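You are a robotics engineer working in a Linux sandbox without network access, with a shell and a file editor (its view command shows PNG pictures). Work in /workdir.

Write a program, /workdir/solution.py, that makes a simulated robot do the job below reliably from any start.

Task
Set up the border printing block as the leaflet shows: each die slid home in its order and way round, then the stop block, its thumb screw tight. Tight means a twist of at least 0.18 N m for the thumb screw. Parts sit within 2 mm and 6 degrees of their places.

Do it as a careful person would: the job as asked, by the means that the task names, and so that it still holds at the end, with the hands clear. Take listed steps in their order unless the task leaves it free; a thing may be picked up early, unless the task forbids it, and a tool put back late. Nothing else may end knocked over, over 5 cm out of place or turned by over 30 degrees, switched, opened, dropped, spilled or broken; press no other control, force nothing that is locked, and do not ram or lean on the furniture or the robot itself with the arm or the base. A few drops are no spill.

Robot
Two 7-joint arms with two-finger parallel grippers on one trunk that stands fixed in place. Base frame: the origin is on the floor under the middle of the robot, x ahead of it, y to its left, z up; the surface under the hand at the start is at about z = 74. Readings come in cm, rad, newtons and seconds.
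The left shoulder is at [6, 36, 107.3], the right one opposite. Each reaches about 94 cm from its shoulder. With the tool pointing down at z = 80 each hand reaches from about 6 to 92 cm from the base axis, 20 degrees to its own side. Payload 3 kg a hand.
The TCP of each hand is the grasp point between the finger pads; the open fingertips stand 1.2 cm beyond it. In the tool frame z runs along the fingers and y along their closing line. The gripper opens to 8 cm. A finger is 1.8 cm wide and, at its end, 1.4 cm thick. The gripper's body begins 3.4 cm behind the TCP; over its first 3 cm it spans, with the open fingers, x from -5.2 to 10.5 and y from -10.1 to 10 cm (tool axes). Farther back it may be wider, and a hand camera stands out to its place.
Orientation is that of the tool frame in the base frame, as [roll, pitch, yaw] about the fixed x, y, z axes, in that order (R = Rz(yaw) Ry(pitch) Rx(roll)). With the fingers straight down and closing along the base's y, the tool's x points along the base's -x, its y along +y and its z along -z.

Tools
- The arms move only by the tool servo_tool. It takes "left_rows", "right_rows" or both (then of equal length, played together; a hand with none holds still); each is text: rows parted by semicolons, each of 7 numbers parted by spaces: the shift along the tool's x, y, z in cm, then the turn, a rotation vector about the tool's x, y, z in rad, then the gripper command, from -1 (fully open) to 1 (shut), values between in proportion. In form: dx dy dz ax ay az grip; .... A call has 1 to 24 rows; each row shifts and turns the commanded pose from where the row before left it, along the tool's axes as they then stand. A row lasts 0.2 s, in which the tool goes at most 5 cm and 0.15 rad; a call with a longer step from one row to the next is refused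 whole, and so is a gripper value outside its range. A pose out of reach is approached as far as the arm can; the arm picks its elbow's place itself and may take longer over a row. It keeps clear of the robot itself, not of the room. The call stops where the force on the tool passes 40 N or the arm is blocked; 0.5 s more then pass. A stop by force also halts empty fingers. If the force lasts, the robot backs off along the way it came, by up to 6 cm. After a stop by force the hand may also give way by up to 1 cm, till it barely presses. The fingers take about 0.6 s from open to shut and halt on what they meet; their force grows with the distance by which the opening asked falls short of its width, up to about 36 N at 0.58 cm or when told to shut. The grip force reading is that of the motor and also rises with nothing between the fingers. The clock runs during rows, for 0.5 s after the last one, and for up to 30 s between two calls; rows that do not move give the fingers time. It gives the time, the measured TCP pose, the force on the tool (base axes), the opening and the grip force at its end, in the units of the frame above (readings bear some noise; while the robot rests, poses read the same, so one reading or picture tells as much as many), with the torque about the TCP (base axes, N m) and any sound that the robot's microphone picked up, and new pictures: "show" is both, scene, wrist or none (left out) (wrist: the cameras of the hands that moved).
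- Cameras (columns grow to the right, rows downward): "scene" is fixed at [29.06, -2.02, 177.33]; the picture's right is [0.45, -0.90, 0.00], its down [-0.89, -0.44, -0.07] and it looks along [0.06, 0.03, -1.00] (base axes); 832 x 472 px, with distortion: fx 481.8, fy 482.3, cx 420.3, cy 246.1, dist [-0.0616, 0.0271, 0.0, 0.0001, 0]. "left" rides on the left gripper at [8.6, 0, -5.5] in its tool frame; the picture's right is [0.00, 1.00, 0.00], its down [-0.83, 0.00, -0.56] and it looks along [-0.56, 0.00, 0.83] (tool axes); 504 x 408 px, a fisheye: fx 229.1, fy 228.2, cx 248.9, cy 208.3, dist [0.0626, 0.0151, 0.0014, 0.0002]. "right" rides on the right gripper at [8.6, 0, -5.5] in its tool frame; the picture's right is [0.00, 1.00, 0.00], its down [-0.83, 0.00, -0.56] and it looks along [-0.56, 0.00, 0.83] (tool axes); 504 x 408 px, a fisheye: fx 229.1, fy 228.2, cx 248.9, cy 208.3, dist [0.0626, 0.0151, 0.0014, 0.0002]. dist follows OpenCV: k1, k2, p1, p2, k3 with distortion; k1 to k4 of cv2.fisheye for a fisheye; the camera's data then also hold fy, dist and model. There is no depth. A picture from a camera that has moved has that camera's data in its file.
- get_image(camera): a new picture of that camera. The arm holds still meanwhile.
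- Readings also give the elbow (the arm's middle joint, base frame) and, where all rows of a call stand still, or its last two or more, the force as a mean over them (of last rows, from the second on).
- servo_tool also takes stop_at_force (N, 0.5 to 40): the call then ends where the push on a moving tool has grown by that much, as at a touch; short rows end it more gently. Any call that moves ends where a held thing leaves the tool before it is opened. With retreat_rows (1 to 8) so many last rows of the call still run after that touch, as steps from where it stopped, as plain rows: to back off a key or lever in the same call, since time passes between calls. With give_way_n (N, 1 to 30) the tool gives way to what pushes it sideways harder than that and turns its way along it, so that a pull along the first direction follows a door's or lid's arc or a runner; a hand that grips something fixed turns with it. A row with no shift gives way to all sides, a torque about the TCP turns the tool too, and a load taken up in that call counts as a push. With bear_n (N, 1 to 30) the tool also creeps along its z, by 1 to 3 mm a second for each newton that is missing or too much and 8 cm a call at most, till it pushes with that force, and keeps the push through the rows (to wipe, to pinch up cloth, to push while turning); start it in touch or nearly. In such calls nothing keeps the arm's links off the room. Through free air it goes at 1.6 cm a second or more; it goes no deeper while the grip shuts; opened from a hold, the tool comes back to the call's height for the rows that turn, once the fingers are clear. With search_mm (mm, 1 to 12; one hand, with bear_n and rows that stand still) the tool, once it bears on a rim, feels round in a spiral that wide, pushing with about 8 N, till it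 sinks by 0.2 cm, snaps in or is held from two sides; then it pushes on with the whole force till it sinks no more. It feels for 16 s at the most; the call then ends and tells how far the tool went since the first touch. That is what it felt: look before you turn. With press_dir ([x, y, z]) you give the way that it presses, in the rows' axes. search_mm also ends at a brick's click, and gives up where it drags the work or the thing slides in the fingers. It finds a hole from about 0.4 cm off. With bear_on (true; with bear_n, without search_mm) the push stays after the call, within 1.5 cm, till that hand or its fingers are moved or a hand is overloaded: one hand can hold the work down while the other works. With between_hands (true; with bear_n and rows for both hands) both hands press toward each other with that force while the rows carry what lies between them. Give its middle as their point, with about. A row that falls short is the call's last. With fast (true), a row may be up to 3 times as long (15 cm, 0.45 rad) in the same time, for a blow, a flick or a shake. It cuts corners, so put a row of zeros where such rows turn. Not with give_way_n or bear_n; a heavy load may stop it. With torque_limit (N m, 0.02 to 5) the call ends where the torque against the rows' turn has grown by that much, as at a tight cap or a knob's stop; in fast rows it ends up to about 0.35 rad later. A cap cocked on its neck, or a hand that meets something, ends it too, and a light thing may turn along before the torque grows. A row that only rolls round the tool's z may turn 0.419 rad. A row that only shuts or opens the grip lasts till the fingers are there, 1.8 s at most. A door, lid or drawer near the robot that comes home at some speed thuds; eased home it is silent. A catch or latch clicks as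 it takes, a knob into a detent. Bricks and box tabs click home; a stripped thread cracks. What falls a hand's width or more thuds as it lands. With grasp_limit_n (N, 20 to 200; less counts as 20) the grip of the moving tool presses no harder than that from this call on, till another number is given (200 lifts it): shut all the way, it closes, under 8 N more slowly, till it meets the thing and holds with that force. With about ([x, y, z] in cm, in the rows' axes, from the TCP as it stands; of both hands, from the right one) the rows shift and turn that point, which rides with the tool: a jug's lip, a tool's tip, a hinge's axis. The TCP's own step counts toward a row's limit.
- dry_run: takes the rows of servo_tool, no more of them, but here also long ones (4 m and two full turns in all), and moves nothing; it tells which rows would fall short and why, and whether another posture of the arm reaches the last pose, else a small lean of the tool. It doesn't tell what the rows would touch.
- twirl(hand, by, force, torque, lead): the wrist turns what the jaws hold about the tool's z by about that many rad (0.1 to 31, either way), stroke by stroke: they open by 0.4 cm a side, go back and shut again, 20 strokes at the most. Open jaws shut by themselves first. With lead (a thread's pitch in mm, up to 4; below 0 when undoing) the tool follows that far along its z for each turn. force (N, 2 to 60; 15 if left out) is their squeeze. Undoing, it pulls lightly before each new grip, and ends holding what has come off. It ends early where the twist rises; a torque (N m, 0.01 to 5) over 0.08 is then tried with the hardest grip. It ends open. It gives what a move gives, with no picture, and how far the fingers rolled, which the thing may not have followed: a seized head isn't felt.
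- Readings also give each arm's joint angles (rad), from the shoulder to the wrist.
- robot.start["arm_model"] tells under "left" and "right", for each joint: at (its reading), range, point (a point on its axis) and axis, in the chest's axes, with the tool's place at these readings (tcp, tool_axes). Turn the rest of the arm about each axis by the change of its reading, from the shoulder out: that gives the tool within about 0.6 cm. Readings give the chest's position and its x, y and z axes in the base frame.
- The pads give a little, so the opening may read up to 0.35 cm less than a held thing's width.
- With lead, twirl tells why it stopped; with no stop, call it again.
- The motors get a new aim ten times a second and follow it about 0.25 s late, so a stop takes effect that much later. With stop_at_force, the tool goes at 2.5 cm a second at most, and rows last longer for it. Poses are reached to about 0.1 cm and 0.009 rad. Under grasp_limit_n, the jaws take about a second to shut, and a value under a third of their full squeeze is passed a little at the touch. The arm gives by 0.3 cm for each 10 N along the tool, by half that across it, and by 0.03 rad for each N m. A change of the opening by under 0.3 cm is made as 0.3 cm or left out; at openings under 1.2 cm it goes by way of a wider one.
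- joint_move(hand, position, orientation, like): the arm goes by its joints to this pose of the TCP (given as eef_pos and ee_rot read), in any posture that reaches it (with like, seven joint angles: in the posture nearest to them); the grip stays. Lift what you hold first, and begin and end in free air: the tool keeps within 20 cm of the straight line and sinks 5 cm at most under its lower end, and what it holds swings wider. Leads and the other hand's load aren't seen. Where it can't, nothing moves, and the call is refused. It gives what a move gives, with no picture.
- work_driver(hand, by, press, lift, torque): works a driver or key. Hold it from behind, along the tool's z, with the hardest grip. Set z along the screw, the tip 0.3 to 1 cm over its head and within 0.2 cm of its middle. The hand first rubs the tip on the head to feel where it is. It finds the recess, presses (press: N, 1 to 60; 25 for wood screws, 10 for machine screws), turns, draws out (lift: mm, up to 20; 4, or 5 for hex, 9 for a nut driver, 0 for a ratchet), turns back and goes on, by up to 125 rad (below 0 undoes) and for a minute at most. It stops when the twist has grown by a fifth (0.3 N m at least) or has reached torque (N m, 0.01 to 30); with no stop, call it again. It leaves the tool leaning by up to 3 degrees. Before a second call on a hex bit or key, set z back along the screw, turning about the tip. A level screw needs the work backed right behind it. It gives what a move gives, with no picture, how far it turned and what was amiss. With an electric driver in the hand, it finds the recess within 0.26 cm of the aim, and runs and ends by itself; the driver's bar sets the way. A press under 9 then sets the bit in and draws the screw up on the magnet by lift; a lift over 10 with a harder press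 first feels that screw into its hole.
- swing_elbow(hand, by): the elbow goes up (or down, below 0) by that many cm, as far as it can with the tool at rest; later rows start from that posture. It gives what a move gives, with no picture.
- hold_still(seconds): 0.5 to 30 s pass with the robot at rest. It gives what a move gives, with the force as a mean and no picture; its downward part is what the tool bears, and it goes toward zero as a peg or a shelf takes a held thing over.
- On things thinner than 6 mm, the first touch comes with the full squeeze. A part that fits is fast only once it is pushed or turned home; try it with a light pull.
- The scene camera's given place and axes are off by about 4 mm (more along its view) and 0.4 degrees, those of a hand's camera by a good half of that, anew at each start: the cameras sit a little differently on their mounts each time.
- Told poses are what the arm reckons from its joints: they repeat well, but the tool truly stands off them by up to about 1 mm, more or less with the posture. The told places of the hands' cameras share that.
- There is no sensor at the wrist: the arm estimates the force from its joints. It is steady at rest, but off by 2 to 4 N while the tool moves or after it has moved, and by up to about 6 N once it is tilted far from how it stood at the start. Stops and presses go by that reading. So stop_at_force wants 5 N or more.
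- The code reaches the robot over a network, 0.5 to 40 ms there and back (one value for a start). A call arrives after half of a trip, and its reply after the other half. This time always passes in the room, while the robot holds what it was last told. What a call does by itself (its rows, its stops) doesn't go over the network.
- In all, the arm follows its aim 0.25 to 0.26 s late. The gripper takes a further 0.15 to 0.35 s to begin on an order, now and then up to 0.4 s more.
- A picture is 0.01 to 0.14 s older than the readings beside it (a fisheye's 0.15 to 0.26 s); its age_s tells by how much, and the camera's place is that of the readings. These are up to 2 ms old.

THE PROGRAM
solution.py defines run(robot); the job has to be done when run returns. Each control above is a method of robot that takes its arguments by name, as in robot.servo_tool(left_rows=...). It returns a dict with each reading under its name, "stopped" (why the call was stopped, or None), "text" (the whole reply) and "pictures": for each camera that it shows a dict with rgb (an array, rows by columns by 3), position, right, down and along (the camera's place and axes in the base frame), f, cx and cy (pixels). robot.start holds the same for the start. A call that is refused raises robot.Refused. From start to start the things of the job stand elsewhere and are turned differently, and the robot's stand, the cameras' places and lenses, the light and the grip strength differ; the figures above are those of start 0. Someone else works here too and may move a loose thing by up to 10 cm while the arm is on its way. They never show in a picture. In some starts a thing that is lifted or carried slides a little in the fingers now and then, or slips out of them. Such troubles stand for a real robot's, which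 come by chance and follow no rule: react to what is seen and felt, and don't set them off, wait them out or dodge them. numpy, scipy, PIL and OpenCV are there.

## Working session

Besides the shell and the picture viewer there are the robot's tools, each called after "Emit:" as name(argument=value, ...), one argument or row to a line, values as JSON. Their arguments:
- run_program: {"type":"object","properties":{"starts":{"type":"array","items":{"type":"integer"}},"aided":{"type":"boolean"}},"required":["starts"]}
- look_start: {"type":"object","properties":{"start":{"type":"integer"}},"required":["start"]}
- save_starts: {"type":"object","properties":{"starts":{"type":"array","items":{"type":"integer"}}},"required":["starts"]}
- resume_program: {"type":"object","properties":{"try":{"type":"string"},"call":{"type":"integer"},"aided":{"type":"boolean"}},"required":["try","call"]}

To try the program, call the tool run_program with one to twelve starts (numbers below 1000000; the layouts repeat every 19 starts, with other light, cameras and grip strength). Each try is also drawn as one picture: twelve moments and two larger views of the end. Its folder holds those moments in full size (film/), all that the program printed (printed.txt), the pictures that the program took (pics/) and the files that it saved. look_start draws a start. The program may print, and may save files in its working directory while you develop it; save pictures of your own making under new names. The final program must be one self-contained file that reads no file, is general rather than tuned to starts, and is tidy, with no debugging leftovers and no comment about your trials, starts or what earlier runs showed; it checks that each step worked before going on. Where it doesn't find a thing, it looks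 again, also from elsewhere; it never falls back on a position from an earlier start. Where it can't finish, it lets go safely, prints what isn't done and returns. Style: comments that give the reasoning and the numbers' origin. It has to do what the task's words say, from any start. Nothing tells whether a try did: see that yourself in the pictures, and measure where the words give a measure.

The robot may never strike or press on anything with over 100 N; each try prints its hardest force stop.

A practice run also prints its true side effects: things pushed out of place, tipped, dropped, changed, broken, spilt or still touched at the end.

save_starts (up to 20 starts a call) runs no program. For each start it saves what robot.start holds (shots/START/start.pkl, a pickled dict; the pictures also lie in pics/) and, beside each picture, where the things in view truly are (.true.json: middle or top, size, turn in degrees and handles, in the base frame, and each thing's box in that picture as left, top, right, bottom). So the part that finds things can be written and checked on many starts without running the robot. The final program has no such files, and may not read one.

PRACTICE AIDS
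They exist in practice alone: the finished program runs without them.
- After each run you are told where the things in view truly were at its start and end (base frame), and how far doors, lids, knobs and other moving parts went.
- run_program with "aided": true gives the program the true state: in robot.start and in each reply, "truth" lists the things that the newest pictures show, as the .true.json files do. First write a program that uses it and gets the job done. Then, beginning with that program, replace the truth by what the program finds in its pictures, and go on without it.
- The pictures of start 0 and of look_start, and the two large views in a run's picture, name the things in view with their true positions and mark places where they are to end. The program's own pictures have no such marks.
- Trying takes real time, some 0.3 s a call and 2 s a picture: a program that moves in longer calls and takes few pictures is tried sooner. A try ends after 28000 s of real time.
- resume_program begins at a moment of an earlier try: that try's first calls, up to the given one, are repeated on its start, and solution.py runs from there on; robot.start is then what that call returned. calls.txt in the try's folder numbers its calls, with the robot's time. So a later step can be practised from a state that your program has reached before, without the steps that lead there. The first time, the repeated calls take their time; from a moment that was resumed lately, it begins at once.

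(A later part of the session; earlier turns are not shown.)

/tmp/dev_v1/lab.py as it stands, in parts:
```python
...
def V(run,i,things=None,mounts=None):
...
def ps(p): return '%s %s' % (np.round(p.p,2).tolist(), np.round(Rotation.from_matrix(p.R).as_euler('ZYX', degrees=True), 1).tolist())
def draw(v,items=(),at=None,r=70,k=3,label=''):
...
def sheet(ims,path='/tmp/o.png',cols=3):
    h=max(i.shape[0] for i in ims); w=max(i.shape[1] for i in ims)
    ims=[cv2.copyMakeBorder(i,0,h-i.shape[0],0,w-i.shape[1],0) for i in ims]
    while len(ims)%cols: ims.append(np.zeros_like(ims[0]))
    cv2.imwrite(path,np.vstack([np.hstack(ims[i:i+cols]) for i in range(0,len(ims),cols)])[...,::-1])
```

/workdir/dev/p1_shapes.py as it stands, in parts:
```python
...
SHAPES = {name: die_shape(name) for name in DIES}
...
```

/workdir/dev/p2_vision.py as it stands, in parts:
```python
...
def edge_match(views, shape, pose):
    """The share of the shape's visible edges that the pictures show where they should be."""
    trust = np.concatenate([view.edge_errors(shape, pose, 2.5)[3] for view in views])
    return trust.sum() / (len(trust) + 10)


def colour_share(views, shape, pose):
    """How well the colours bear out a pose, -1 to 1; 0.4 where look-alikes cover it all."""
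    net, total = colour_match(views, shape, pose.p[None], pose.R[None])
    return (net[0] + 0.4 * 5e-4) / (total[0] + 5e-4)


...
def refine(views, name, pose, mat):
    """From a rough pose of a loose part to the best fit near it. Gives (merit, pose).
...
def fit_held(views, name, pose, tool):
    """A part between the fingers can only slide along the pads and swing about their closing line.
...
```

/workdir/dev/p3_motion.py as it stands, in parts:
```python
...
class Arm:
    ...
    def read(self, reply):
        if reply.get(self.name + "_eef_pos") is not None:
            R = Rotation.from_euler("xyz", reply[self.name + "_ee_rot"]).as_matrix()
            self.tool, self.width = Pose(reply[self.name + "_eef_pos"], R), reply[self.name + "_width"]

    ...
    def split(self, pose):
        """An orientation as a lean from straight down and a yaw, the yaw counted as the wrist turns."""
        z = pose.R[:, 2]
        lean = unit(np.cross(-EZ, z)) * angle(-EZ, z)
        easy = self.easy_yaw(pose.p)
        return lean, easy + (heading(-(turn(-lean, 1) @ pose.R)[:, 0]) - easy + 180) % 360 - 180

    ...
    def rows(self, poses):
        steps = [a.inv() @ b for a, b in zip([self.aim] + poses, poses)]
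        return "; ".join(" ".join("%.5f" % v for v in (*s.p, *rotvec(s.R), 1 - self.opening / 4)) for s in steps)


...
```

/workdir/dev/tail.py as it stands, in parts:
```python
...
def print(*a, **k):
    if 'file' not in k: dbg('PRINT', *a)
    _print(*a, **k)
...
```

```bash
cd /workdir; L(){ grep -v "^ " runs/$1/dev.txt | grep -B$3 -A$4 -m1 "$2" | cut -c1-${5:-210}; echo ----; }; L 011_start0 "holder is not" 14 3 420; L 011_start3 "does not go down" 8 3;  L 011_start3 "passed its limit" 10 2; L 011_start13 "not in its hole" 12 4
```

```text
[248 438] track_holder v56 holder [49.77, 1.64, 74.8] [-89.9, -0.0, -0.0] ERR [-0.03, -0.03, -0.01] yaw -90.0 tilt 0 c 0.91 e 0.38 (0.6s)
[257 452] track_holder v57 holder [49.73, 1.66, 74.79] [-89.9, 0.0, 0.0] ERR [-0.07, -0.01, -0.02] yaw -90.0 tilt 0 c 0.84 e 0.46 (0.4s)
[257 452] track v57 True sun [49.7, -2.06, 76.19] [-90.0, 0.0, 0.0] ERR [-0.1, 0.04, -0.05] yaw 90.0 tilt 0 1.15 (0.6s)
[257 452] inspect sun [-0.03, -0.03, -0.0] 0.1 (0.7s)
[260 458] plan stop right direct True cost 0.4 open 6.2 tool [63.48, -25.12, 76.49] [-122.0, -7.7, 169.9] (0.1s)
[264 462] track v58 True stop [63.84, -25.05, 75.3] [-117.4, -6.2, -8.9] ERR [-0.06, -0.05, -0.08] yaw -117.0 tilt 13 0.84 (0.4s)
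[265 462] plan stop right direct True cost 1.2 open 6.2 tool [63.91, -25.27, 76.37] [-119.7, 8.6, 171.1] (0.0s)
[268 466] track v59 True stop [63.8, -25.07, 75.37] [-117.4, -5.9, -9.7] ERR [-0.1, -0.07, -0.01] yaw -117.0 tilt 13 0.74 (0.6s)
[269 466] plan stop right direct True cost 1.2 open 6.2 tool [63.88, -25.31, 76.44] [-119.9, 8.9, 170.2] (0.0s)
[272 474] grip stop 3.73 (0.0s)
[274 478] check_grasp v60 [-0.21, 0.03, 0.87] [-0.0, 14.0, 179.9] m 0.45 e 0.37 stop ERR [-0.09, -0.05, 0.08] yaw -117.0 tilt 12 (0.4s)
[277 481] check_grasp v61 [-0.17, 0.04, 0.82] [-0.2, 14.4, 179.7] m 0.63 e 0.36 stop ERR [-0.06, -0.2, 0.08] yaw -90.0 tilt 1 (0.5s)
[277 481] track_holder v61 holder [49.77, 1.64, 74.8] [-89.9, -0.0, 0.0] ERR [-0.03, -0.03, -0.01] yaw -90.0 tilt 0 c 0.64 e 0.33 (0.2s)
[279 484] check_grasp v62 [-0.15, 0.04, 0.84] [-0.4, 14.4, 179.7] m 0.59 e 0.35 stop ERR [-0.04, -0.14, 0.01] yaw -90.0 tilt 1 (0.4s)
[279 484] PRINT Trying again: the holder is not where it was
[285 497] STOPPED servo_tool stopped in row 11 (right hand): the force on the tool changed by as much as was asked; the [[-0.3, 0.4, 0.0], 5.53, [-1.1, 0.0, 1.5], 3.73]
[287 501] put_down  (0.1s)
[287 501] recover  (0.1s)
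----
[145 256] plan elephant right direct True cost 0.0 open 5.2 tool [44.16, -25.56, 77.34] [154.8, -0.0, 180.0] (0.0s)
[148 265] grip elephant 2.72 (0.0s)
[150 268] check_grasp v36 [-0.1, -0.01, 2.44] [0.0, -1.9, 179.7] m 1.01 e 0.34 elephant ERR [-0.07, -0.03, -0.08] yaw 154.0 tilt 0 (0.5s)
[153 274] check_grasp v37 [0.23, 0.01, 2.56] [-0.2, 4.4, 179.6] m 0.80 e 0.28 elephant ERR [-0.11, -0.04, 0.16] yaw -90.0 tilt 2 (0.6s)
[153 274] track_holder v37 holder [49.36, -3.74, 74.8] [-89.9, 0.1, -0.0] ERR [-0.14, -0.01, -0.01] yaw -90.0 tilt 0 c 0.80 e 0.43 (0.2s)
[155 276] check_grasp v38 [0.2, 0.0, 2.6] [-0.3, 4.4, 179.6] m 0.79 e 0.24 elephant ERR [-0.04, -0.12, 0.06] yaw -91.0 tilt 5 (0.8s)
[155 276] track_holder v38 holder [49.43, -3.78, 74.8] [-90.4, 0.0, -0.0] ERR [-0.07, -0.06, -0.01] yaw -90.0 tilt 0 c 0.57 e 0.34 (0.4s)
[158 284] STOPPED servo_tool stopped in row 10 (right hand): the force on the tool changed by as much as was asked; the [[1.1, 0.3, -1.1], 8.0, [0.7, 1.5, 2.3], 2.72]
[158 284] PRINT Trying again: the elephant does not go down into the bay
[161 289] recover  (0.0s)
[162 289] plan elephant right direct True cost 0.0 open 5.2 tool [49.42, -12.05, 79.04] [-90.2, -0.1, 179.8] (0.0s)
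[166 292] track_holder v39 holder [49.43, -3.68, 74.8] [-90.2, 0.0, -0.0] ERR [-0.07, 0.05, -0.01] yaw -90.0 tilt 0 c 0.75 e 0.29 (0.7s)
----
[341 551] inspect stop [0.1, -0.01, -0.03] 0.1 (0.6s)
[344 556] plan screw left direct True cost 0.4 open 2.9 tool [59.55, 6.02, 76.34] [78.3, -0.0, 180.0] (0.1s)
[348 561] track v75 True screw [59.12, 5.24, 76.1] [94.6, -90.0, -15.5] ERR [-0.08, 0.04, -0.0] yaw 169.0 tilt 90 0.87 (0.6s)
[349 561] plan screw left direct True cost 0.0 open 2.9 tool [59.29, 6.12, 76.35] [79.2, 0.0, 180.0] (0.0s)
[352 565] track v76 True screw [59.13, 5.23, 76.09] [82.3, -90.0, -4.0] ERR [-0.07, 0.03, -0.01] yaw 169.0 tilt 90 0.93 (0.9s)
[353 565] plan screw left direct True cost 0.0 open 2.9 tool [59.31, 6.12, 76.34] [78.2, 0.0, 180.0] (0.0s)
[356 573] grip screw 0.42 (0.0s)
[362 584] check_grasp v77 [-0.04, -0.02, -0.24] [-157.0, 87.1, 21.0] m 0.94 e 0.52 screw ERR [0.03, 0.96, -0.23] yaw 107.0 tilt 45 (0.4s)
[364 587] check_grasp v78 [0.06, -0.04, -0.31] [-168.4, 85.8, 11.6] m 0.70 e 0.32 screw ERR [-0.0, 1.07, -0.24] yaw 107.0 tilt 45 (0.8s)
[367 598] grip screw 2.75 (0.0s)
[369 606] STOPPED servo_tool stopped in row 10 (left hand): the force on the tool passed its limit at 50 N (the reading [[-3.2, 0.3, -0.8], 0.31, [-0.5, -0.3, 0.0], 2.72]
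[369 606] PRINT Trying again: the left arm was stopped: stopped in row 10 (left hand): the force on the tool passed its limit at 50 N (the readings are from after the stop) (hand on the other arm); the commande
[373 616] STOPPED servo_tool stopped in row 3 (left hand): the force on the tool passed its limit at 53 N (the readings [[-0.5, -1.1, -2.2], 0.0, [-1.0, 1.7, -1.3], 2.18]
----
[331 568] track_holder v71 holder [64.77, 6.32, 74.81] [-89.9, 0.0, -0.0] ERR [-0.03, -0.06, -0.0] yaw -90.0 tilt 0 c 0.86 e 0.34 (0.2s)
[333 570] check_grasp v72 [-0.87, 0.08, 2.38] [177.1, 6.5, -178.8] m 0.87 e 0.29 screw ERR [-0.04, 0.38, -0.34] yaw 72.0 tilt 4 (0.4s)
[333 570] track_holder v72 holder [64.78, 6.29, 74.81] [-89.8, -0.0, -0.0] ERR [-0.02, -0.09, -0.0] yaw -90.0 tilt 0 c 0.79 e 0.27 (0.2s)
[336 577] STOPPED servo_tool stopped in row 9 (right hand): the force on the tool changed by as much as was asked; the  [[-1.8, -0.8, 1.4], 2.48, [1.3, 0.0, -0.3], 2.48]
[337 593] STOPPED servo_tool stopped in row 3 (right hand): it sank and bears again, or is held from two sides; the com [[-2.4, -0.5, 2.0], 2.48, [0.2, -1.2, 0.1], 2.48]
[337 593] servo_tool right_eef_pos: [64.93, -4.21, 80.49] | right_ee_rot: [-3.117, -0.122, -1.555] | right_ft_force: [0.2, -1.2, 0.1] | right_mean force: [-0.15, -0.13, 7.12] | right_torque: [0.16, 0.13, -0.05]
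[340 598] insert_screw screw [64.94, -3.63, 77.54] [94.0, 0.5, 0.2] ERR [-0.16, 7.17, 1.14] yaw -71.0 tilt 180 (3.0s)
[345 606] track_holder v73 holder [64.75, 6.33, 74.81] [-90.1, -0.1, -0.0] ERR [-0.05, -0.05, -0.0] yaw -90.0 tilt 0 c 0.88 e 0.37 (0.6s)
[348 614] hold_holder  (0.7s)
[350 616] track_holder v74 holder [64.77, 6.27, 74.81] [-90.0, -0.0, -0.0] ERR [-0.03, -0.11, 0.0] yaw -90.0 tilt 0 c 0.74 e 0.28 (0.7s)
[350 616] spot v74 screw [65.12, -10.76, 73.65] [71.7, -0.7, 0.1] ERR [0.02, 0.04, -2.75] yaw -71.0 tilt 180 1.10 (0.6s)
[350 616] track v74 False screw [65.12, -10.76, 73.65] [71.7, -0.7, 0.1] ERR [0.02, 0.04, -2.75] yaw -71.0 tilt 180 1.10 (1.4s)
[350 616] PRINT Trying again: the screw is not in its hole
[354 627] recover  (0.0s)
[354 627] plan None (0.5s)
[360 634] track_holder v75 holder [64.78, 6.4, 74.8] [-90.0, 0.0, 0.0] ERR [-0.02, 0.02, -0.01] yaw -90.0 tilt 0 c 0.63 e 0.34 (0.5s)
[360 634] track v75 True screw [65.12, -10.84, 76.38] [81.6, -0.0, 180.0] ERR [0.02, -0.04, -0.02] yaw -71.0 tilt 180 0.83 (0.7s)
----
```

```bash
cd /workdir; L(){ grep -v "^ " runs/$1/dev.txt | grep -B$3 -A$4 -m1 "$2" | cut -c1-${5:-190}; echo ----; }; L 011_start21 "sits badly" 6 2; L 011_start21 "holder is not" 4 2; L 011_start5 "drags" 10 6;  L 011_start5 "sun slipped" 3 8; L 011_start8 "sits badly" 5 12
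```

```text
[304 523] plan stop left direct True cost 0.0 open 6.2 tool [46.17, -8.59, 76.63] [-172.8, 0.2, -179.0] (0.0s)
[308 527] track v66 True stop [46.11, -8.52, 75.58] [7.8, -1.4, -1.7] ERR [-0.09, -0.02, 0.1] yaw 8.0 tilt 0 0.61 (0.4s)
[309 527] plan stop left direct True cost 0.0 open 6.2 tool [46.08, -8.49, 76.58] [-172.2, 1.4, -178.3] (0.0s)
[312 531] track v67 True stop [46.09, -8.51, 75.6] [7.5, -0.9, -0.6] ERR [-0.11, -0.01, 0.12] yaw 8.0 tilt 0 0.57 (0.6s)
[313 531] plan stop left direct True cost 0.0 open 6.2 tool [46.07, -8.51, 76.6] [-172.5, 0.9, -179.4] (0.0s)
[316 538] grip stop 3.74 (0.0s)
[318 542] PRINT Trying again: the stop sits badly in the fingers
[324 557] put_down  (0.1s)
[325 558] recover  (0.1s)
----
[356 599] plan screw left direct True cost 0.0 open 2.9 tool [58.8, 36.0, 76.37] [-131.1, 0.0, -180.0] (0.0s)
[360 604] track_holder v75 holder [64.18, 6.7, 74.8] [-91.3, -0.0, -0.0] ERR [-0.02, -0.17, -0.01] yaw -91.0 tilt 0 c 0.62 e 0.40 (0.5s)
[360 604] track v75 True screw [59.15, 36.96, 76.1] [-124.2, -90.0, -7.4] ERR [-0.05, -0.04, -0.0] yaw 138.0 tilt 90 0.77 (0.8s)
[361 604] plan screw left direct True cost 0.0 open 2.9 tool [58.55, 36.28, 76.35] [-131.6, 0.0, 180.0] (0.0s)
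[364 608] PRINT Trying again: the holder is not where it was
[367 614] recover  (0.0s)
[368 614] plan screw left direct True cost 0.0 open 2.9 tool [58.55, 36.28, 76.35] [-131.6, 0.0, 180.0] (0.0s)
----
[154 284] track_holder v36 holder [49.45, 6.24, 74.8] [-90.5, 0.0, -0.0] ERR [0.05, 0.06, -0.01] yaw -90.0 tilt 0 c 0.88 e 0.38 (0.3s)
[156 287] check_grasp v37 [0.17, -0.0, 2.6] [-0.0, 2.4, -179.9] m 1.08 e 0.29 elephant ERR [-0.01, 0.01, -0.06] yaw -90.0 tilt 2 (0.7s)
[156 287] track_holder v37 holder [49.43, 6.22, 74.8] [-90.4, -0.0, 0.0] ERR [0.03, 0.05, -0.01] yaw -90.0 tilt 0 c 0.75 e 0.33 (0.3s)
[162 300] grip elephant 2.73 (0.0s)
[163 300] check_grasp v38 [0.2, -0.01, 2.53] [-0.1, 2.3, -180.0] m 1.06 e 0.27 elephant ERR [0.01, -0.04, -0.02] yaw -90.0 tilt 0 (0.5s)
[163 300] track_holder v38 holder [49.41, 6.27, 74.8] [-90.5, -0.0, -0.0] ERR [0.01, 0.1, -0.01] yaw -90.0 tilt 0 c 0.69 e 0.32 (0.2s)
[167 308] check_grasp v39 [0.24, 0.0, 2.55] [-0.1, 2.9, -179.9] m 1.05 e 0.27 elephant ERR [-0.02, -0.01, 0.01] yaw -90.0 tilt 0 (0.7s)
[167 308] track_holder v39 holder [49.41, 6.24, 74.81] [-90.4, 0.0, 0.0] ERR [0.01, 0.06, 0.0] yaw -90.0 tilt 0 c 0.82 e 0.30 (0.9s)
[171 318] check_grasp v40 [0.2, 0.0, 2.49] [-0.1, 1.1, -179.9] m 1.02 e 0.25 elephant ERR [0.03, -0.06, 0.05] yaw -90.0 tilt 0 (0.6s)
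[171 318] track_holder v40 holder [49.44, 11.31, 74.82] [-89.6, -0.1, -0.0] ERR [-0.06, -0.07, 0.01] yaw -90.0 tilt 0 c 0.71 e 0.31 (1.4s)
[171 318] PRINT Trying again: the elephant drags the holder along
[174 326] recover  (0.0s)
[175 326] plan elephant right direct True cost 0.3 open 5.2 tool [49.44, 8.95, 79.0] [-90.3, -1.0, -179.9] (0.0s)
[179 329] track_holder v41 holder [49.45, 11.37, 74.8] [-89.6, 0.1, 0.0] ERR [-0.05, 0.1, -0.01] yaw -90.0 tilt 0 c 0.80 e 0.41 (0.6s)
[179 329] track v41 True elephant [49.44, 9.01, 76.2] [-90.2, 0.1, 0.1] ERR [-0.06, 0.01, -0.0] yaw -90.0 tilt 0 1.08 (0.9s)
[180 329] plan elephant right direct True cost 0.3 open 5.2 tool [49.44, 9.01, 78.75] [-90.2, 0.1, -179.9] (0.0s)
[183 334] track_holder v42 holder [49.47, 11.31, 74.81] [-89.6, 0.1, 0.0] ERR [-0.03, 0.04, -0.0] yaw -90.0 tilt 0 c 0.82 e 0.42 (0.9s)
----
[255 450] grip sun 2.73 (0.0s)
[257 454] check_grasp v55 [0.42, 0.05, 2.45] [-180.0, -14.8, 179.9] m 1.02 e 0.32 sun ERR [0.07, -0.06, -0.12] yaw -86.0 tilt 0 (0.6s)
[259 456] STOPPED servo_tool stopped in row 8 (left hand): the held thing left the tool; the commanded pose is now the  [[0.0, 1.0, -0.6], 0.0, [-1.5, 0.7, 1.0], 4.14]
[259 456] PRINT Trying again: the sun slipped out
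[262 462] recover  (0.0s)
[262 462] plan None (0.5s)
[266 465] track_holder v56 holder [49.48, 11.92, 74.81] [-89.7, -0.0, -0.0] ERR [-0.02, -0.06, -0.0] yaw -90.0 tilt 0 c 0.87 e 0.46 (0.5s)
[266 465] spot v56 sun [54.9, 17.23, 76.39] [-150.1, 90.0, 116.1] ERR [0.01, -0.02, -0.01] yaw 94.0 tilt 90 0.60 (4.5s)
[266 465] track v56 False sun [54.9, 17.23, 76.39] [-150.1, 90.0, 116.1] ERR [0.01, -0.02, -0.01] yaw 94.0 tilt 90 0.60 (5.4s)
[266 465] plan None (0.2s)
[270 473] track_holder v57 holder [49.51, 11.9, 74.81] [-89.7, -0.0, -0.0] ERR [0.01, -0.08, 0.0] yaw -90.0 tilt 0 c 0.87 e 0.37 (0.5s)
[270 473] track v57 True sun [54.94, 17.14, 76.38] [-28.9, 90.0, -122.6] ERR [0.05, -0.11, -0.02] yaw 94.0 tilt 90 1.00 (0.9s)
----
[294 507] track v63 True stop [46.87, -18.16, 75.3] [-21.0, 4.2, 1.1] ERR [-0.03, 0.24, -0.18] yaw -22.0 tilt 0 0.87 (0.4s)
[295 507] plan stop right direct True cost 0.0 open 6.2 tool [46.93, -18.2, 76.3] [-21.0, 4.2, -178.9] (0.0s)
[298 511] track v64 True stop [46.95, -18.31, 75.56] [-22.4, 1.3, 0.0] ERR [0.05, 0.09, 0.08] yaw -22.0 tilt 0 0.67 (0.6s)
[299 511] plan stop right direct True cost 0.0 open 6.2 tool [46.97, -18.32, 76.56] [-22.4, 1.3, -180.0] (0.0s)
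[302 519] grip stop 3.71 (0.0s)
[304 522] PRINT Trying again: the stop sits badly in the fingers
[311 538] put_down  (0.1s)
[311 538] recover  (0.1s)
[312 538] plan stop right direct True cost 0.0 open 6.2 tool [50.02, 0.27, 76.51] [-95.7, 0.2, -180.0] (0.0s)
[316 541] track v66 True stop [49.65, 0.63, 74.97] [-96.9, 6.1, -15.8] ERR [-0.34, 0.32, -0.51] yaw -95.0 tilt 0 0.85 (0.7s)
[316 541] plan None (0.3s)
[316 541] PRINT Trying again: no hand gets at the stop
[318 545] recover  (0.0s)
[318 545] plan None (0.2s)
[322 548] track v67 True stop [50.01, 0.26, 75.52] [-95.2, 0.0, -0.0] ERR [0.01, -0.04, 0.04] yaw -95.0 tilt 0 0.73 (0.6s)
[323 548] plan stop right direct True cost 0.0 open 6.2 tool [50.01, 0.26, 76.52] [-95.2, 0.0, 180.0] (0.0s)
[326 551] track v68 True stop [50.01, 0.23, 75.54] [-95.2, 0.1, -0.0] ERR [0.01, -0.07, 0.06] yaw -95.0 tilt 0 0.66 (0.9s)
[327 551] plan stop right direct True cost 0.0 open 6.2 tool [50.01, 0.23, 76.54] [-95.2, 0.1, 180.0] (0.0s)
----
```

```bash
cd /workdir; grep -v "^ " runs/011_start13/dev.txt | grep -B9 -m1 "track_holder v71" | cut -c1-170; cat > /tmp/a.py <<'E'
exec(open('/workdir/dev/lab.py').read())
ims=[]
for r,i,n in (('011_start3',77,'screw'),('011_start3',78,'screw'),('011_start13',69,'screw'),('011_start13',72,'screw'),('011_start21',68,'stop'),('011_start8',66,'stop')):
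    v=V(r,i); p0=v.things[n]
    arm=0 if n=='screw' and i!=72 else int(v.hand=='right')
    if i==66: sc,p=refine([v],n,p0,v.things['mat'])
    else: sc,p=fit_held([v],n,p0,v.grippers[arm][1])
    t=v.e['truth'][n]
    print(i,ps(p0),ps(p),t['centre'],t['tilt'],[np.round([colour_share([v],SHAPES[n],q),edge_match([v],SHAPES[n],q)],2) for q in (p0,p)])
    ims.append(draw(v,[(n,p),(n,p0)],at=p(SHAPES[n].middle),label=str(i),r=65 if n=='screw' else 97,k=3 if n=='screw' else 2))
sheet(ims)
E
python /tmp/a.py
```

```text
[314 541] check_grasp v67 [0.21, -0.08, 1.12] [-2.5, -3.1, -0.3] m 0.95 e 0.39 screw ERR [0.02, -0.06, -0.15] yaw -2.0 tilt 90 (0.5s)
[317 548] grip screw 2.48 (0.0s)
[321 558] hand_over  (1.1s)
[322 558] check_grasp v68 [-0.5, -0.01, 2.19] [179.1, 1.9, 179.6] m 0.97 e 0.41 screw ERR [-0.05, 0.06, 0.05] yaw -2.0 tilt 90 (0.4s)
[325 563] check_grasp v69 [-0.7, 0.05, 2.28] [178.2, 5.4, -178.8] m 0.69 e 0.25 screw ERR [-0.09, 0.25, -0.18] yaw 73.0 tilt 1 (0.4s)
[325 563] track_holder v69 holder [64.76, 6.36, 74.81] [-89.9, 0.1, 0.0] ERR [-0.04, -0.02, -0.0] yaw -90.0 tilt 0 c 0.77 e 0.33 (0.2s)
[328 565] check_grasp v70 [-0.81, 0.06, 2.35] [177.7, 6.4, -178.9] m 0.76 e 0.28 screw ERR [-0.08, 0.34, -0.37] yaw 73.0 tilt 2 (0.4s)
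[328 565] track_holder v70 holder [64.77, 6.29, 74.81] [-89.8, -0.0, 0.0] ERR [-0.03, -0.09, -0.0] yaw -90.0 tilt 0 c 0.89 e 0.31 (0.2s)
[331 568] check_grasp v71 [-0.85, 0.09, 2.38] [177.3, 6.5, -178.9] m 0.77 e 0.27 screw ERR [-0.01, 0.4, -0.32] yaw 72.0 tilt 3 (0.4s)
[331 568] track_holder v71 holder [64.77, 6.32, 74.81] [-89.9, 0.0, -0.0] ERR [-0.03, -0.06, -0.0] yaw -90.0 tilt 0 c 0.86 e 0.34 (0.2s)
77 [39.45, -2.89, 81.83] [89.7, -45.1, 0.3] [39.43, -1.94, 81.57] [91.4, -47.8, -2.9] [39.4, -2.9, 81.8] 45 [array([0.7 , 0.32]), array([0.71, 0.52])]
78 [39.42, -1.95, 81.58] [91.4, -47.8, -2.9] [39.37, -2.95, 81.74] [90.6, -43.6, 1.7] [39.4, -2.9, 81.8] 45 [array([0.47, 0.09]), array([0.48, 0.42])]
69 [64.87, -3.46, 81.92] [91.2, -0.3, 0.0] [64.79, -3.27, 81.83] [91.6, -3.3, 1.7] [64.9, -3.5, 82.0] 1 [array([0.79, 0.19]), array([0.72, 0.25])]
72 [64.95, -3.44, 79.76] [92.8, -0.1, -0.1] [64.96, -3.42, 79.76] [93.1, -0.1, -0.0] [65.0, -3.8, 80.1] 4 [array([0.97, 0.29]), array([0.97, 0.29])]
68 [46.02, -8.39, 82.39] [7.3, -1.3, -0.7] [46.06, -8.38, 82.49] [6.8, -1.4, -0.6] [46.1, -8.3, 82.5] 1 [array([0.01, 0.16]), array([-0.04,  0.33])]
66 [50.02, 0.27, 75.51] [-95.7, 0.2, 0.0] [49.65, 0.63, 74.97] [-96.9, 6.1, -15.8] [50.0, 0.3, 75.5] 0 [array([0.71, 0.28]), array([0.81, 0.36])]
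```

View /tmp/o.png

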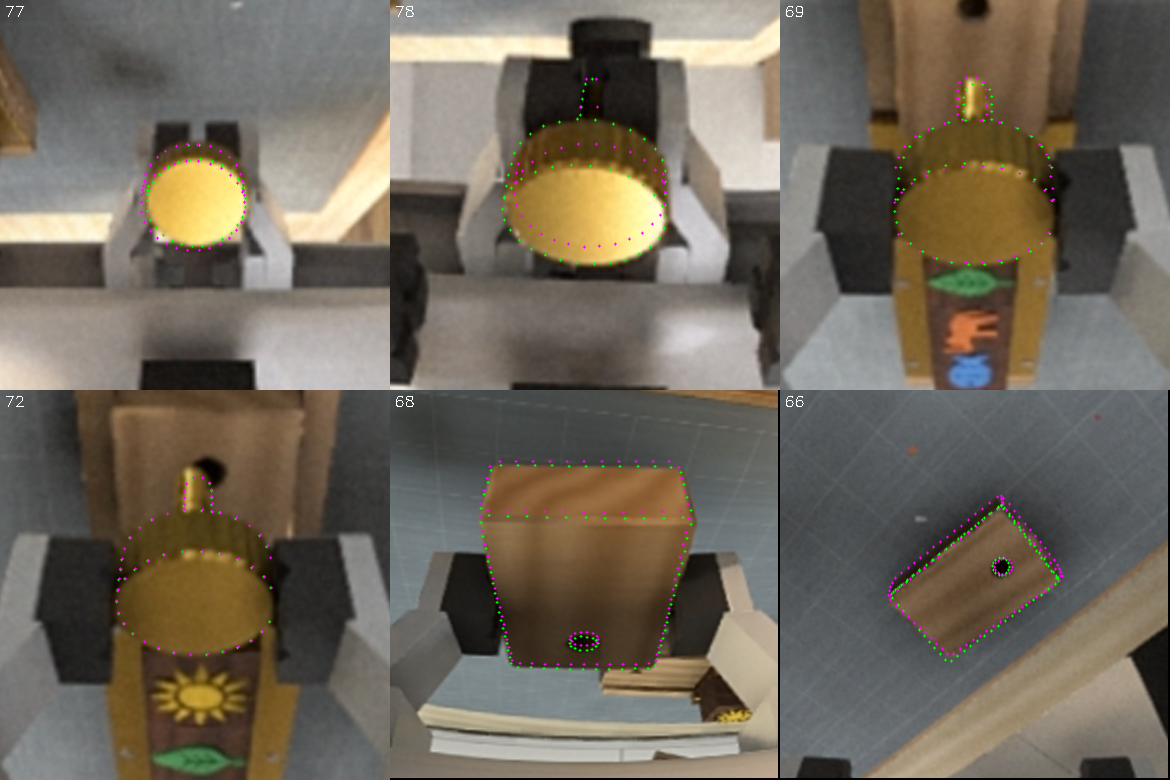

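```bash
cd /workdir; grep -n twirl runs/011_start13/calls.txt | cut -c1-200; grep "twirl right" runs/011_start13/dev.txt | cut -c1-700; grep "twirl right" runs/011_start0/dev.txt | cut -c230-700
cat > solution.py <<'E'
import numpy as np
def run(robot):
    print(robot.start['right_eef_pos'], robot.start['right_ee_rot'], robot.start['right_width'], robot.start['right_joint angles'])
    def go(rows, **k):
        r = robot.servo_tool(right_rows=rows, **k)
        print('%-22s yaw %.3f w %.2f tq %s left %s %s %s' % (rows[:22], r['right_ee_rot'][2], r['right_width'], r['right_torque'][2], r['left_torque'][2], (r['stopped'] or '')[:50], [l for l in r['text'].split('\n') if 'sound' in l]))
        return r
    go('0 0 0 0 0 -0.4 0;0 0 0 0 0 -0.4 0;0 0 0 0 0 -0.2 0')
    go('0 0 0 0 0 0.1 0')
    go('0 0 0 0 0 0 1')
    for i in range(14):
        go('0 0 0 0 0 0.03 1;0 0 0 0 0 0.03 1;0 0 0 0 0 0 1;0 0 0 0 0 0 1')
    for i in range(8):
        go('0 0 0 0 0 -0.02 1;0 0 0 0 0 0 1;0 0 0 0 0 0 1')
    go('0 0 0 0 0 0 0')
E
```

```text
412:412 785.6 s twirl
413:413 836.1 s twirl
414:414 887.7 s twirl
415:415 900.6 s twirl
[412 786] twirl right_eef_pos: [64.85, -3.54, 79.53] | right_ee_rot: [-3.133, -0.002, -1.518] | right_ft_force: [-0.4, 0.3, -0.6] | right_mean force: [-0.47, 0.26, -0.66] | right_torque: [-0.06, -0.05, -0.02] | right_width: 3.88 | right_grip_force: 0.1 | fingers rolled: 12.497 | strokes: 6
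[413 836] twirl right_eef_pos: [64.87, -3.49, 79.27] | right_ee_rot: [-3.124, 0.007, -1.461] | right_ft_force: [0.0, 0.7, -1.8] | right_mean force: [-0.01, 0.61, -1.73] | right_torque: [-0.07, -0.03, -0.11] | right_width: 3.88 | right_grip_force: 0.1 | fingers rolled: 12.497 | strokes: 6
[414 888] twirl right_eef_pos: [64.86, -3.49, 79.04] | right_ee_rot: [-3.121, 0.009, -1.398] | right_ft_force: [0.7, -0.9, -0.3] | right_mean force: [0.69, -0.82, -0.23] | right_torque: [0.15, 0.17, -0.04] | right_width: 3.92 | right_grip_force: 0.0 | fingers rolled: 12.497 | strokes: 6
[415 901] twirl right_eef_pos: [64.85, -3.54, 79.04] | right_ee_rot: [-3.13, 0.017, -1.916] | right_ft_force: [0.4, -0.7, -0.8] | right_mean force: [0.37, -0.7, -0.83] | right_torque: [0.04, -0.04, -0.14] | right_width: 3.92 | right_grip_force: 0.1 | fingers rolled: 0.367 | strokes: 2 | stopped: the twist at the wrist rose to the torque asked for
ight_grip_force: 0.1 | fingers rolled: 12.497 | strokes: 6
ght_grip_force: 0.0 | fingers rolled: 12.497 | strokes: 6
ip_force: 0.1 | fingers rolled: 12.497 | strokes: 6
ight_grip_force: 0.0 | fingers rolled: 2.705 | strokes: 4 | stopped: the twist at the wrist rose to the torque asked for
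ght_grip_force: 0.1 | fingers rolled: 4.189 | strokes: 9
 right_grip_force: 0.1 | fingers rolled: 12.497 | strokes: 6
 right_grip_force: 0.0 | fingers rolled: 4.643 | strokes: 5 | stopped: the twist at the wrist rose to the torque asked for
```

Emit:
resume_program(
  try="011_start13",
  call=415,
  aided=true,
)

```text
start 13: the program ran to its end; ended at 932 s after 26 calls; force stops 0; side effects: bb holder is still touched; picture: runs/012_start13/film.png
truly, at the start (base frame, cm): lotus die middle [53.8, -20.1, 76.2], turned 175.0 degrees; fish die middle [71.5, 6.1, 76.2], turned 63.0 degrees; elephant die middle [56.4, -14.4, 76.2], turned -16.0 degrees; leaf die middle [52.0, -4.9, 76.2], turned 162.0 degrees; sun die middle [52.3, 6.3, 76.2], turned -132.0 degrees; stop block middle [58.3, -29.0, 75.3], turned 8.0 degrees; thumb screw middle [41.8, 14.3, 75.6], turned -151.0 degrees; screw rest middle [54.5, 34.0, 75.7], turned -90.0 degrees; die holder middle [64.5, 6.0, 76.0], turned -90.0 degrees; grey project board middle [61.5, 6.0, 74.4], turned -90.0 degrees
truly, at the end (base frame, cm): lotus die middle [64.9, 15.2, 77.6], turned -90.0 degrees; fish die middle [64.9, 12.0, 77.6], turned -90.0 degrees; elephant die middle [64.9, 8.8, 77.6], turned -90.0 degrees; leaf die middle [64.9, 5.6, 77.6], turned -90.0 degrees; sun die middle [64.9, 2.4, 77.6], turned -90.0 degrees; stop block middle [64.9, -2.1, 76.9], turned -90.0 degrees; thumb screw middle [64.9, -3.5, 77.1], turned 62.0 degrees; die holder middle [64.9, 6.3, 76.0], turned -90.0 degrees; grey project board middle [61.5, 6.0, 74.4], turned -90.0 degrees; screw rest middle [54.5, 34.0, 75.7], turned -90.0 degrees; printing block leaflet middle [95.0, -0.3,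 87.3], turned -99.0 degrees
[64.84, -3.53, 79.05] [-3.13, 0.017, -1.916] 3.92 [2.759, -1.281, -1.995, 1.625, -1.29, 1.131, -0.103]
0 0 0 0 0 -0.4 0;0 0 0 yaw -0.909 w 3.92 tq -0.13 left -0.06  []
0 0 0 0 0 0.1 0        yaw -1.016 w 3.92 tq -0.09 left -0.06  []
0 0 0 0 0 0 1          yaw -1.014 w 2.48 tq -0.1 left 0.0  []
0 0 0 0 0 0.03 1;0 0 0 yaw -1.068 w 2.48 tq -0.02 left -0.19  []
0 0 0 0 0 0.03 1;0 0 0 yaw -1.127 w 2.48 tq 0.16 left -0.17  []
0 0 0 0 0 0.03 1;0 0 0 yaw -1.185 w 2.48 tq 0.1 left -0.05  []
0 0 0 0 0 0.03 1;0 0 0 yaw -1.246 w 2.48 tq 0.11 left -0.04  []
0 0 0 0 0 0.03 1;0 0 0 yaw -1.306 w 2.48 tq 0.21 left -0.16  []
0 0 0 0 0 0.03 1;0 0 0 yaw -1.369 w 2.48 tq 0.2 left -0.22  []
0 0 0 0 0 0.03 1;0 0 0 yaw -1.428 w 2.48 tq 0.12 left -0.17  []
0 0 0 0 0 0.03 1;0 0 0 yaw -1.487 w 2.48 tq 0.2 left -0.02  []
0 0 0 0 0 0.03 1;0 0 0 yaw -1.547 w 2.48 tq 0.33 left -0.03  []
0 0 0 0 0 0.03 1;0 0 0 yaw -1.608 w 2.48 tq 0.35 left 0.02  []
0 0 0 0 0 0.03 1;0 0 0 yaw -1.665 w 2.48 tq 0.06 left -0.08  []
0 0 0 0 0 0.03 1;0 0 0 yaw -1.728 w 2.48 tq -0.08 left -0.22  []
0 0 0 0 0 0.03 1;0 0 0 yaw -1.784 w 2.48 tq 0.01 left -0.38  []
0 0 0 0 0 0.03 1;0 0 0 yaw -1.850 w 2.48 tq 0.0 left -0.41  []
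0 0 0 0 0 -0.02 1;0 0  yaw -1.839 w 2.48 tq -0.23 left -0.24  []
0 0 0 0 0 -0.02 1;0 0  yaw -1.817 w 2.48 tq -0.39 left -0.13  []
0 0 0 0 0 -0.02 1;0 0  yaw -1.801 w 2.48 tq -0.38 left -0.14  []
0 0 0 0 0 -0.02 1;0 0  yaw -1.780 w 2.48 tq -0.35 left -0.08  []
0 0 0 0 0 -0.02 1;0 0  yaw -1.756 w 2.48 tq -0.15 left -0.24  []
0 0 0 0 0 -0.02 1;0 0  yaw -1.742 w 2.48 tq -0.17 left -0.22  []
0 0 0 0 0 -0.02 1;0 0  yaw -1.719 w 2.48 tq -0.24 left -0.13  []
0 0 0 0 0 -0.02 1;0 0  yaw -1.695 w 2.48 tq -0.27 left -0.4  []
0 0 0 0 0 0 0          yaw -1.693 w 4.00 tq -0.06 left -0.11  []
```

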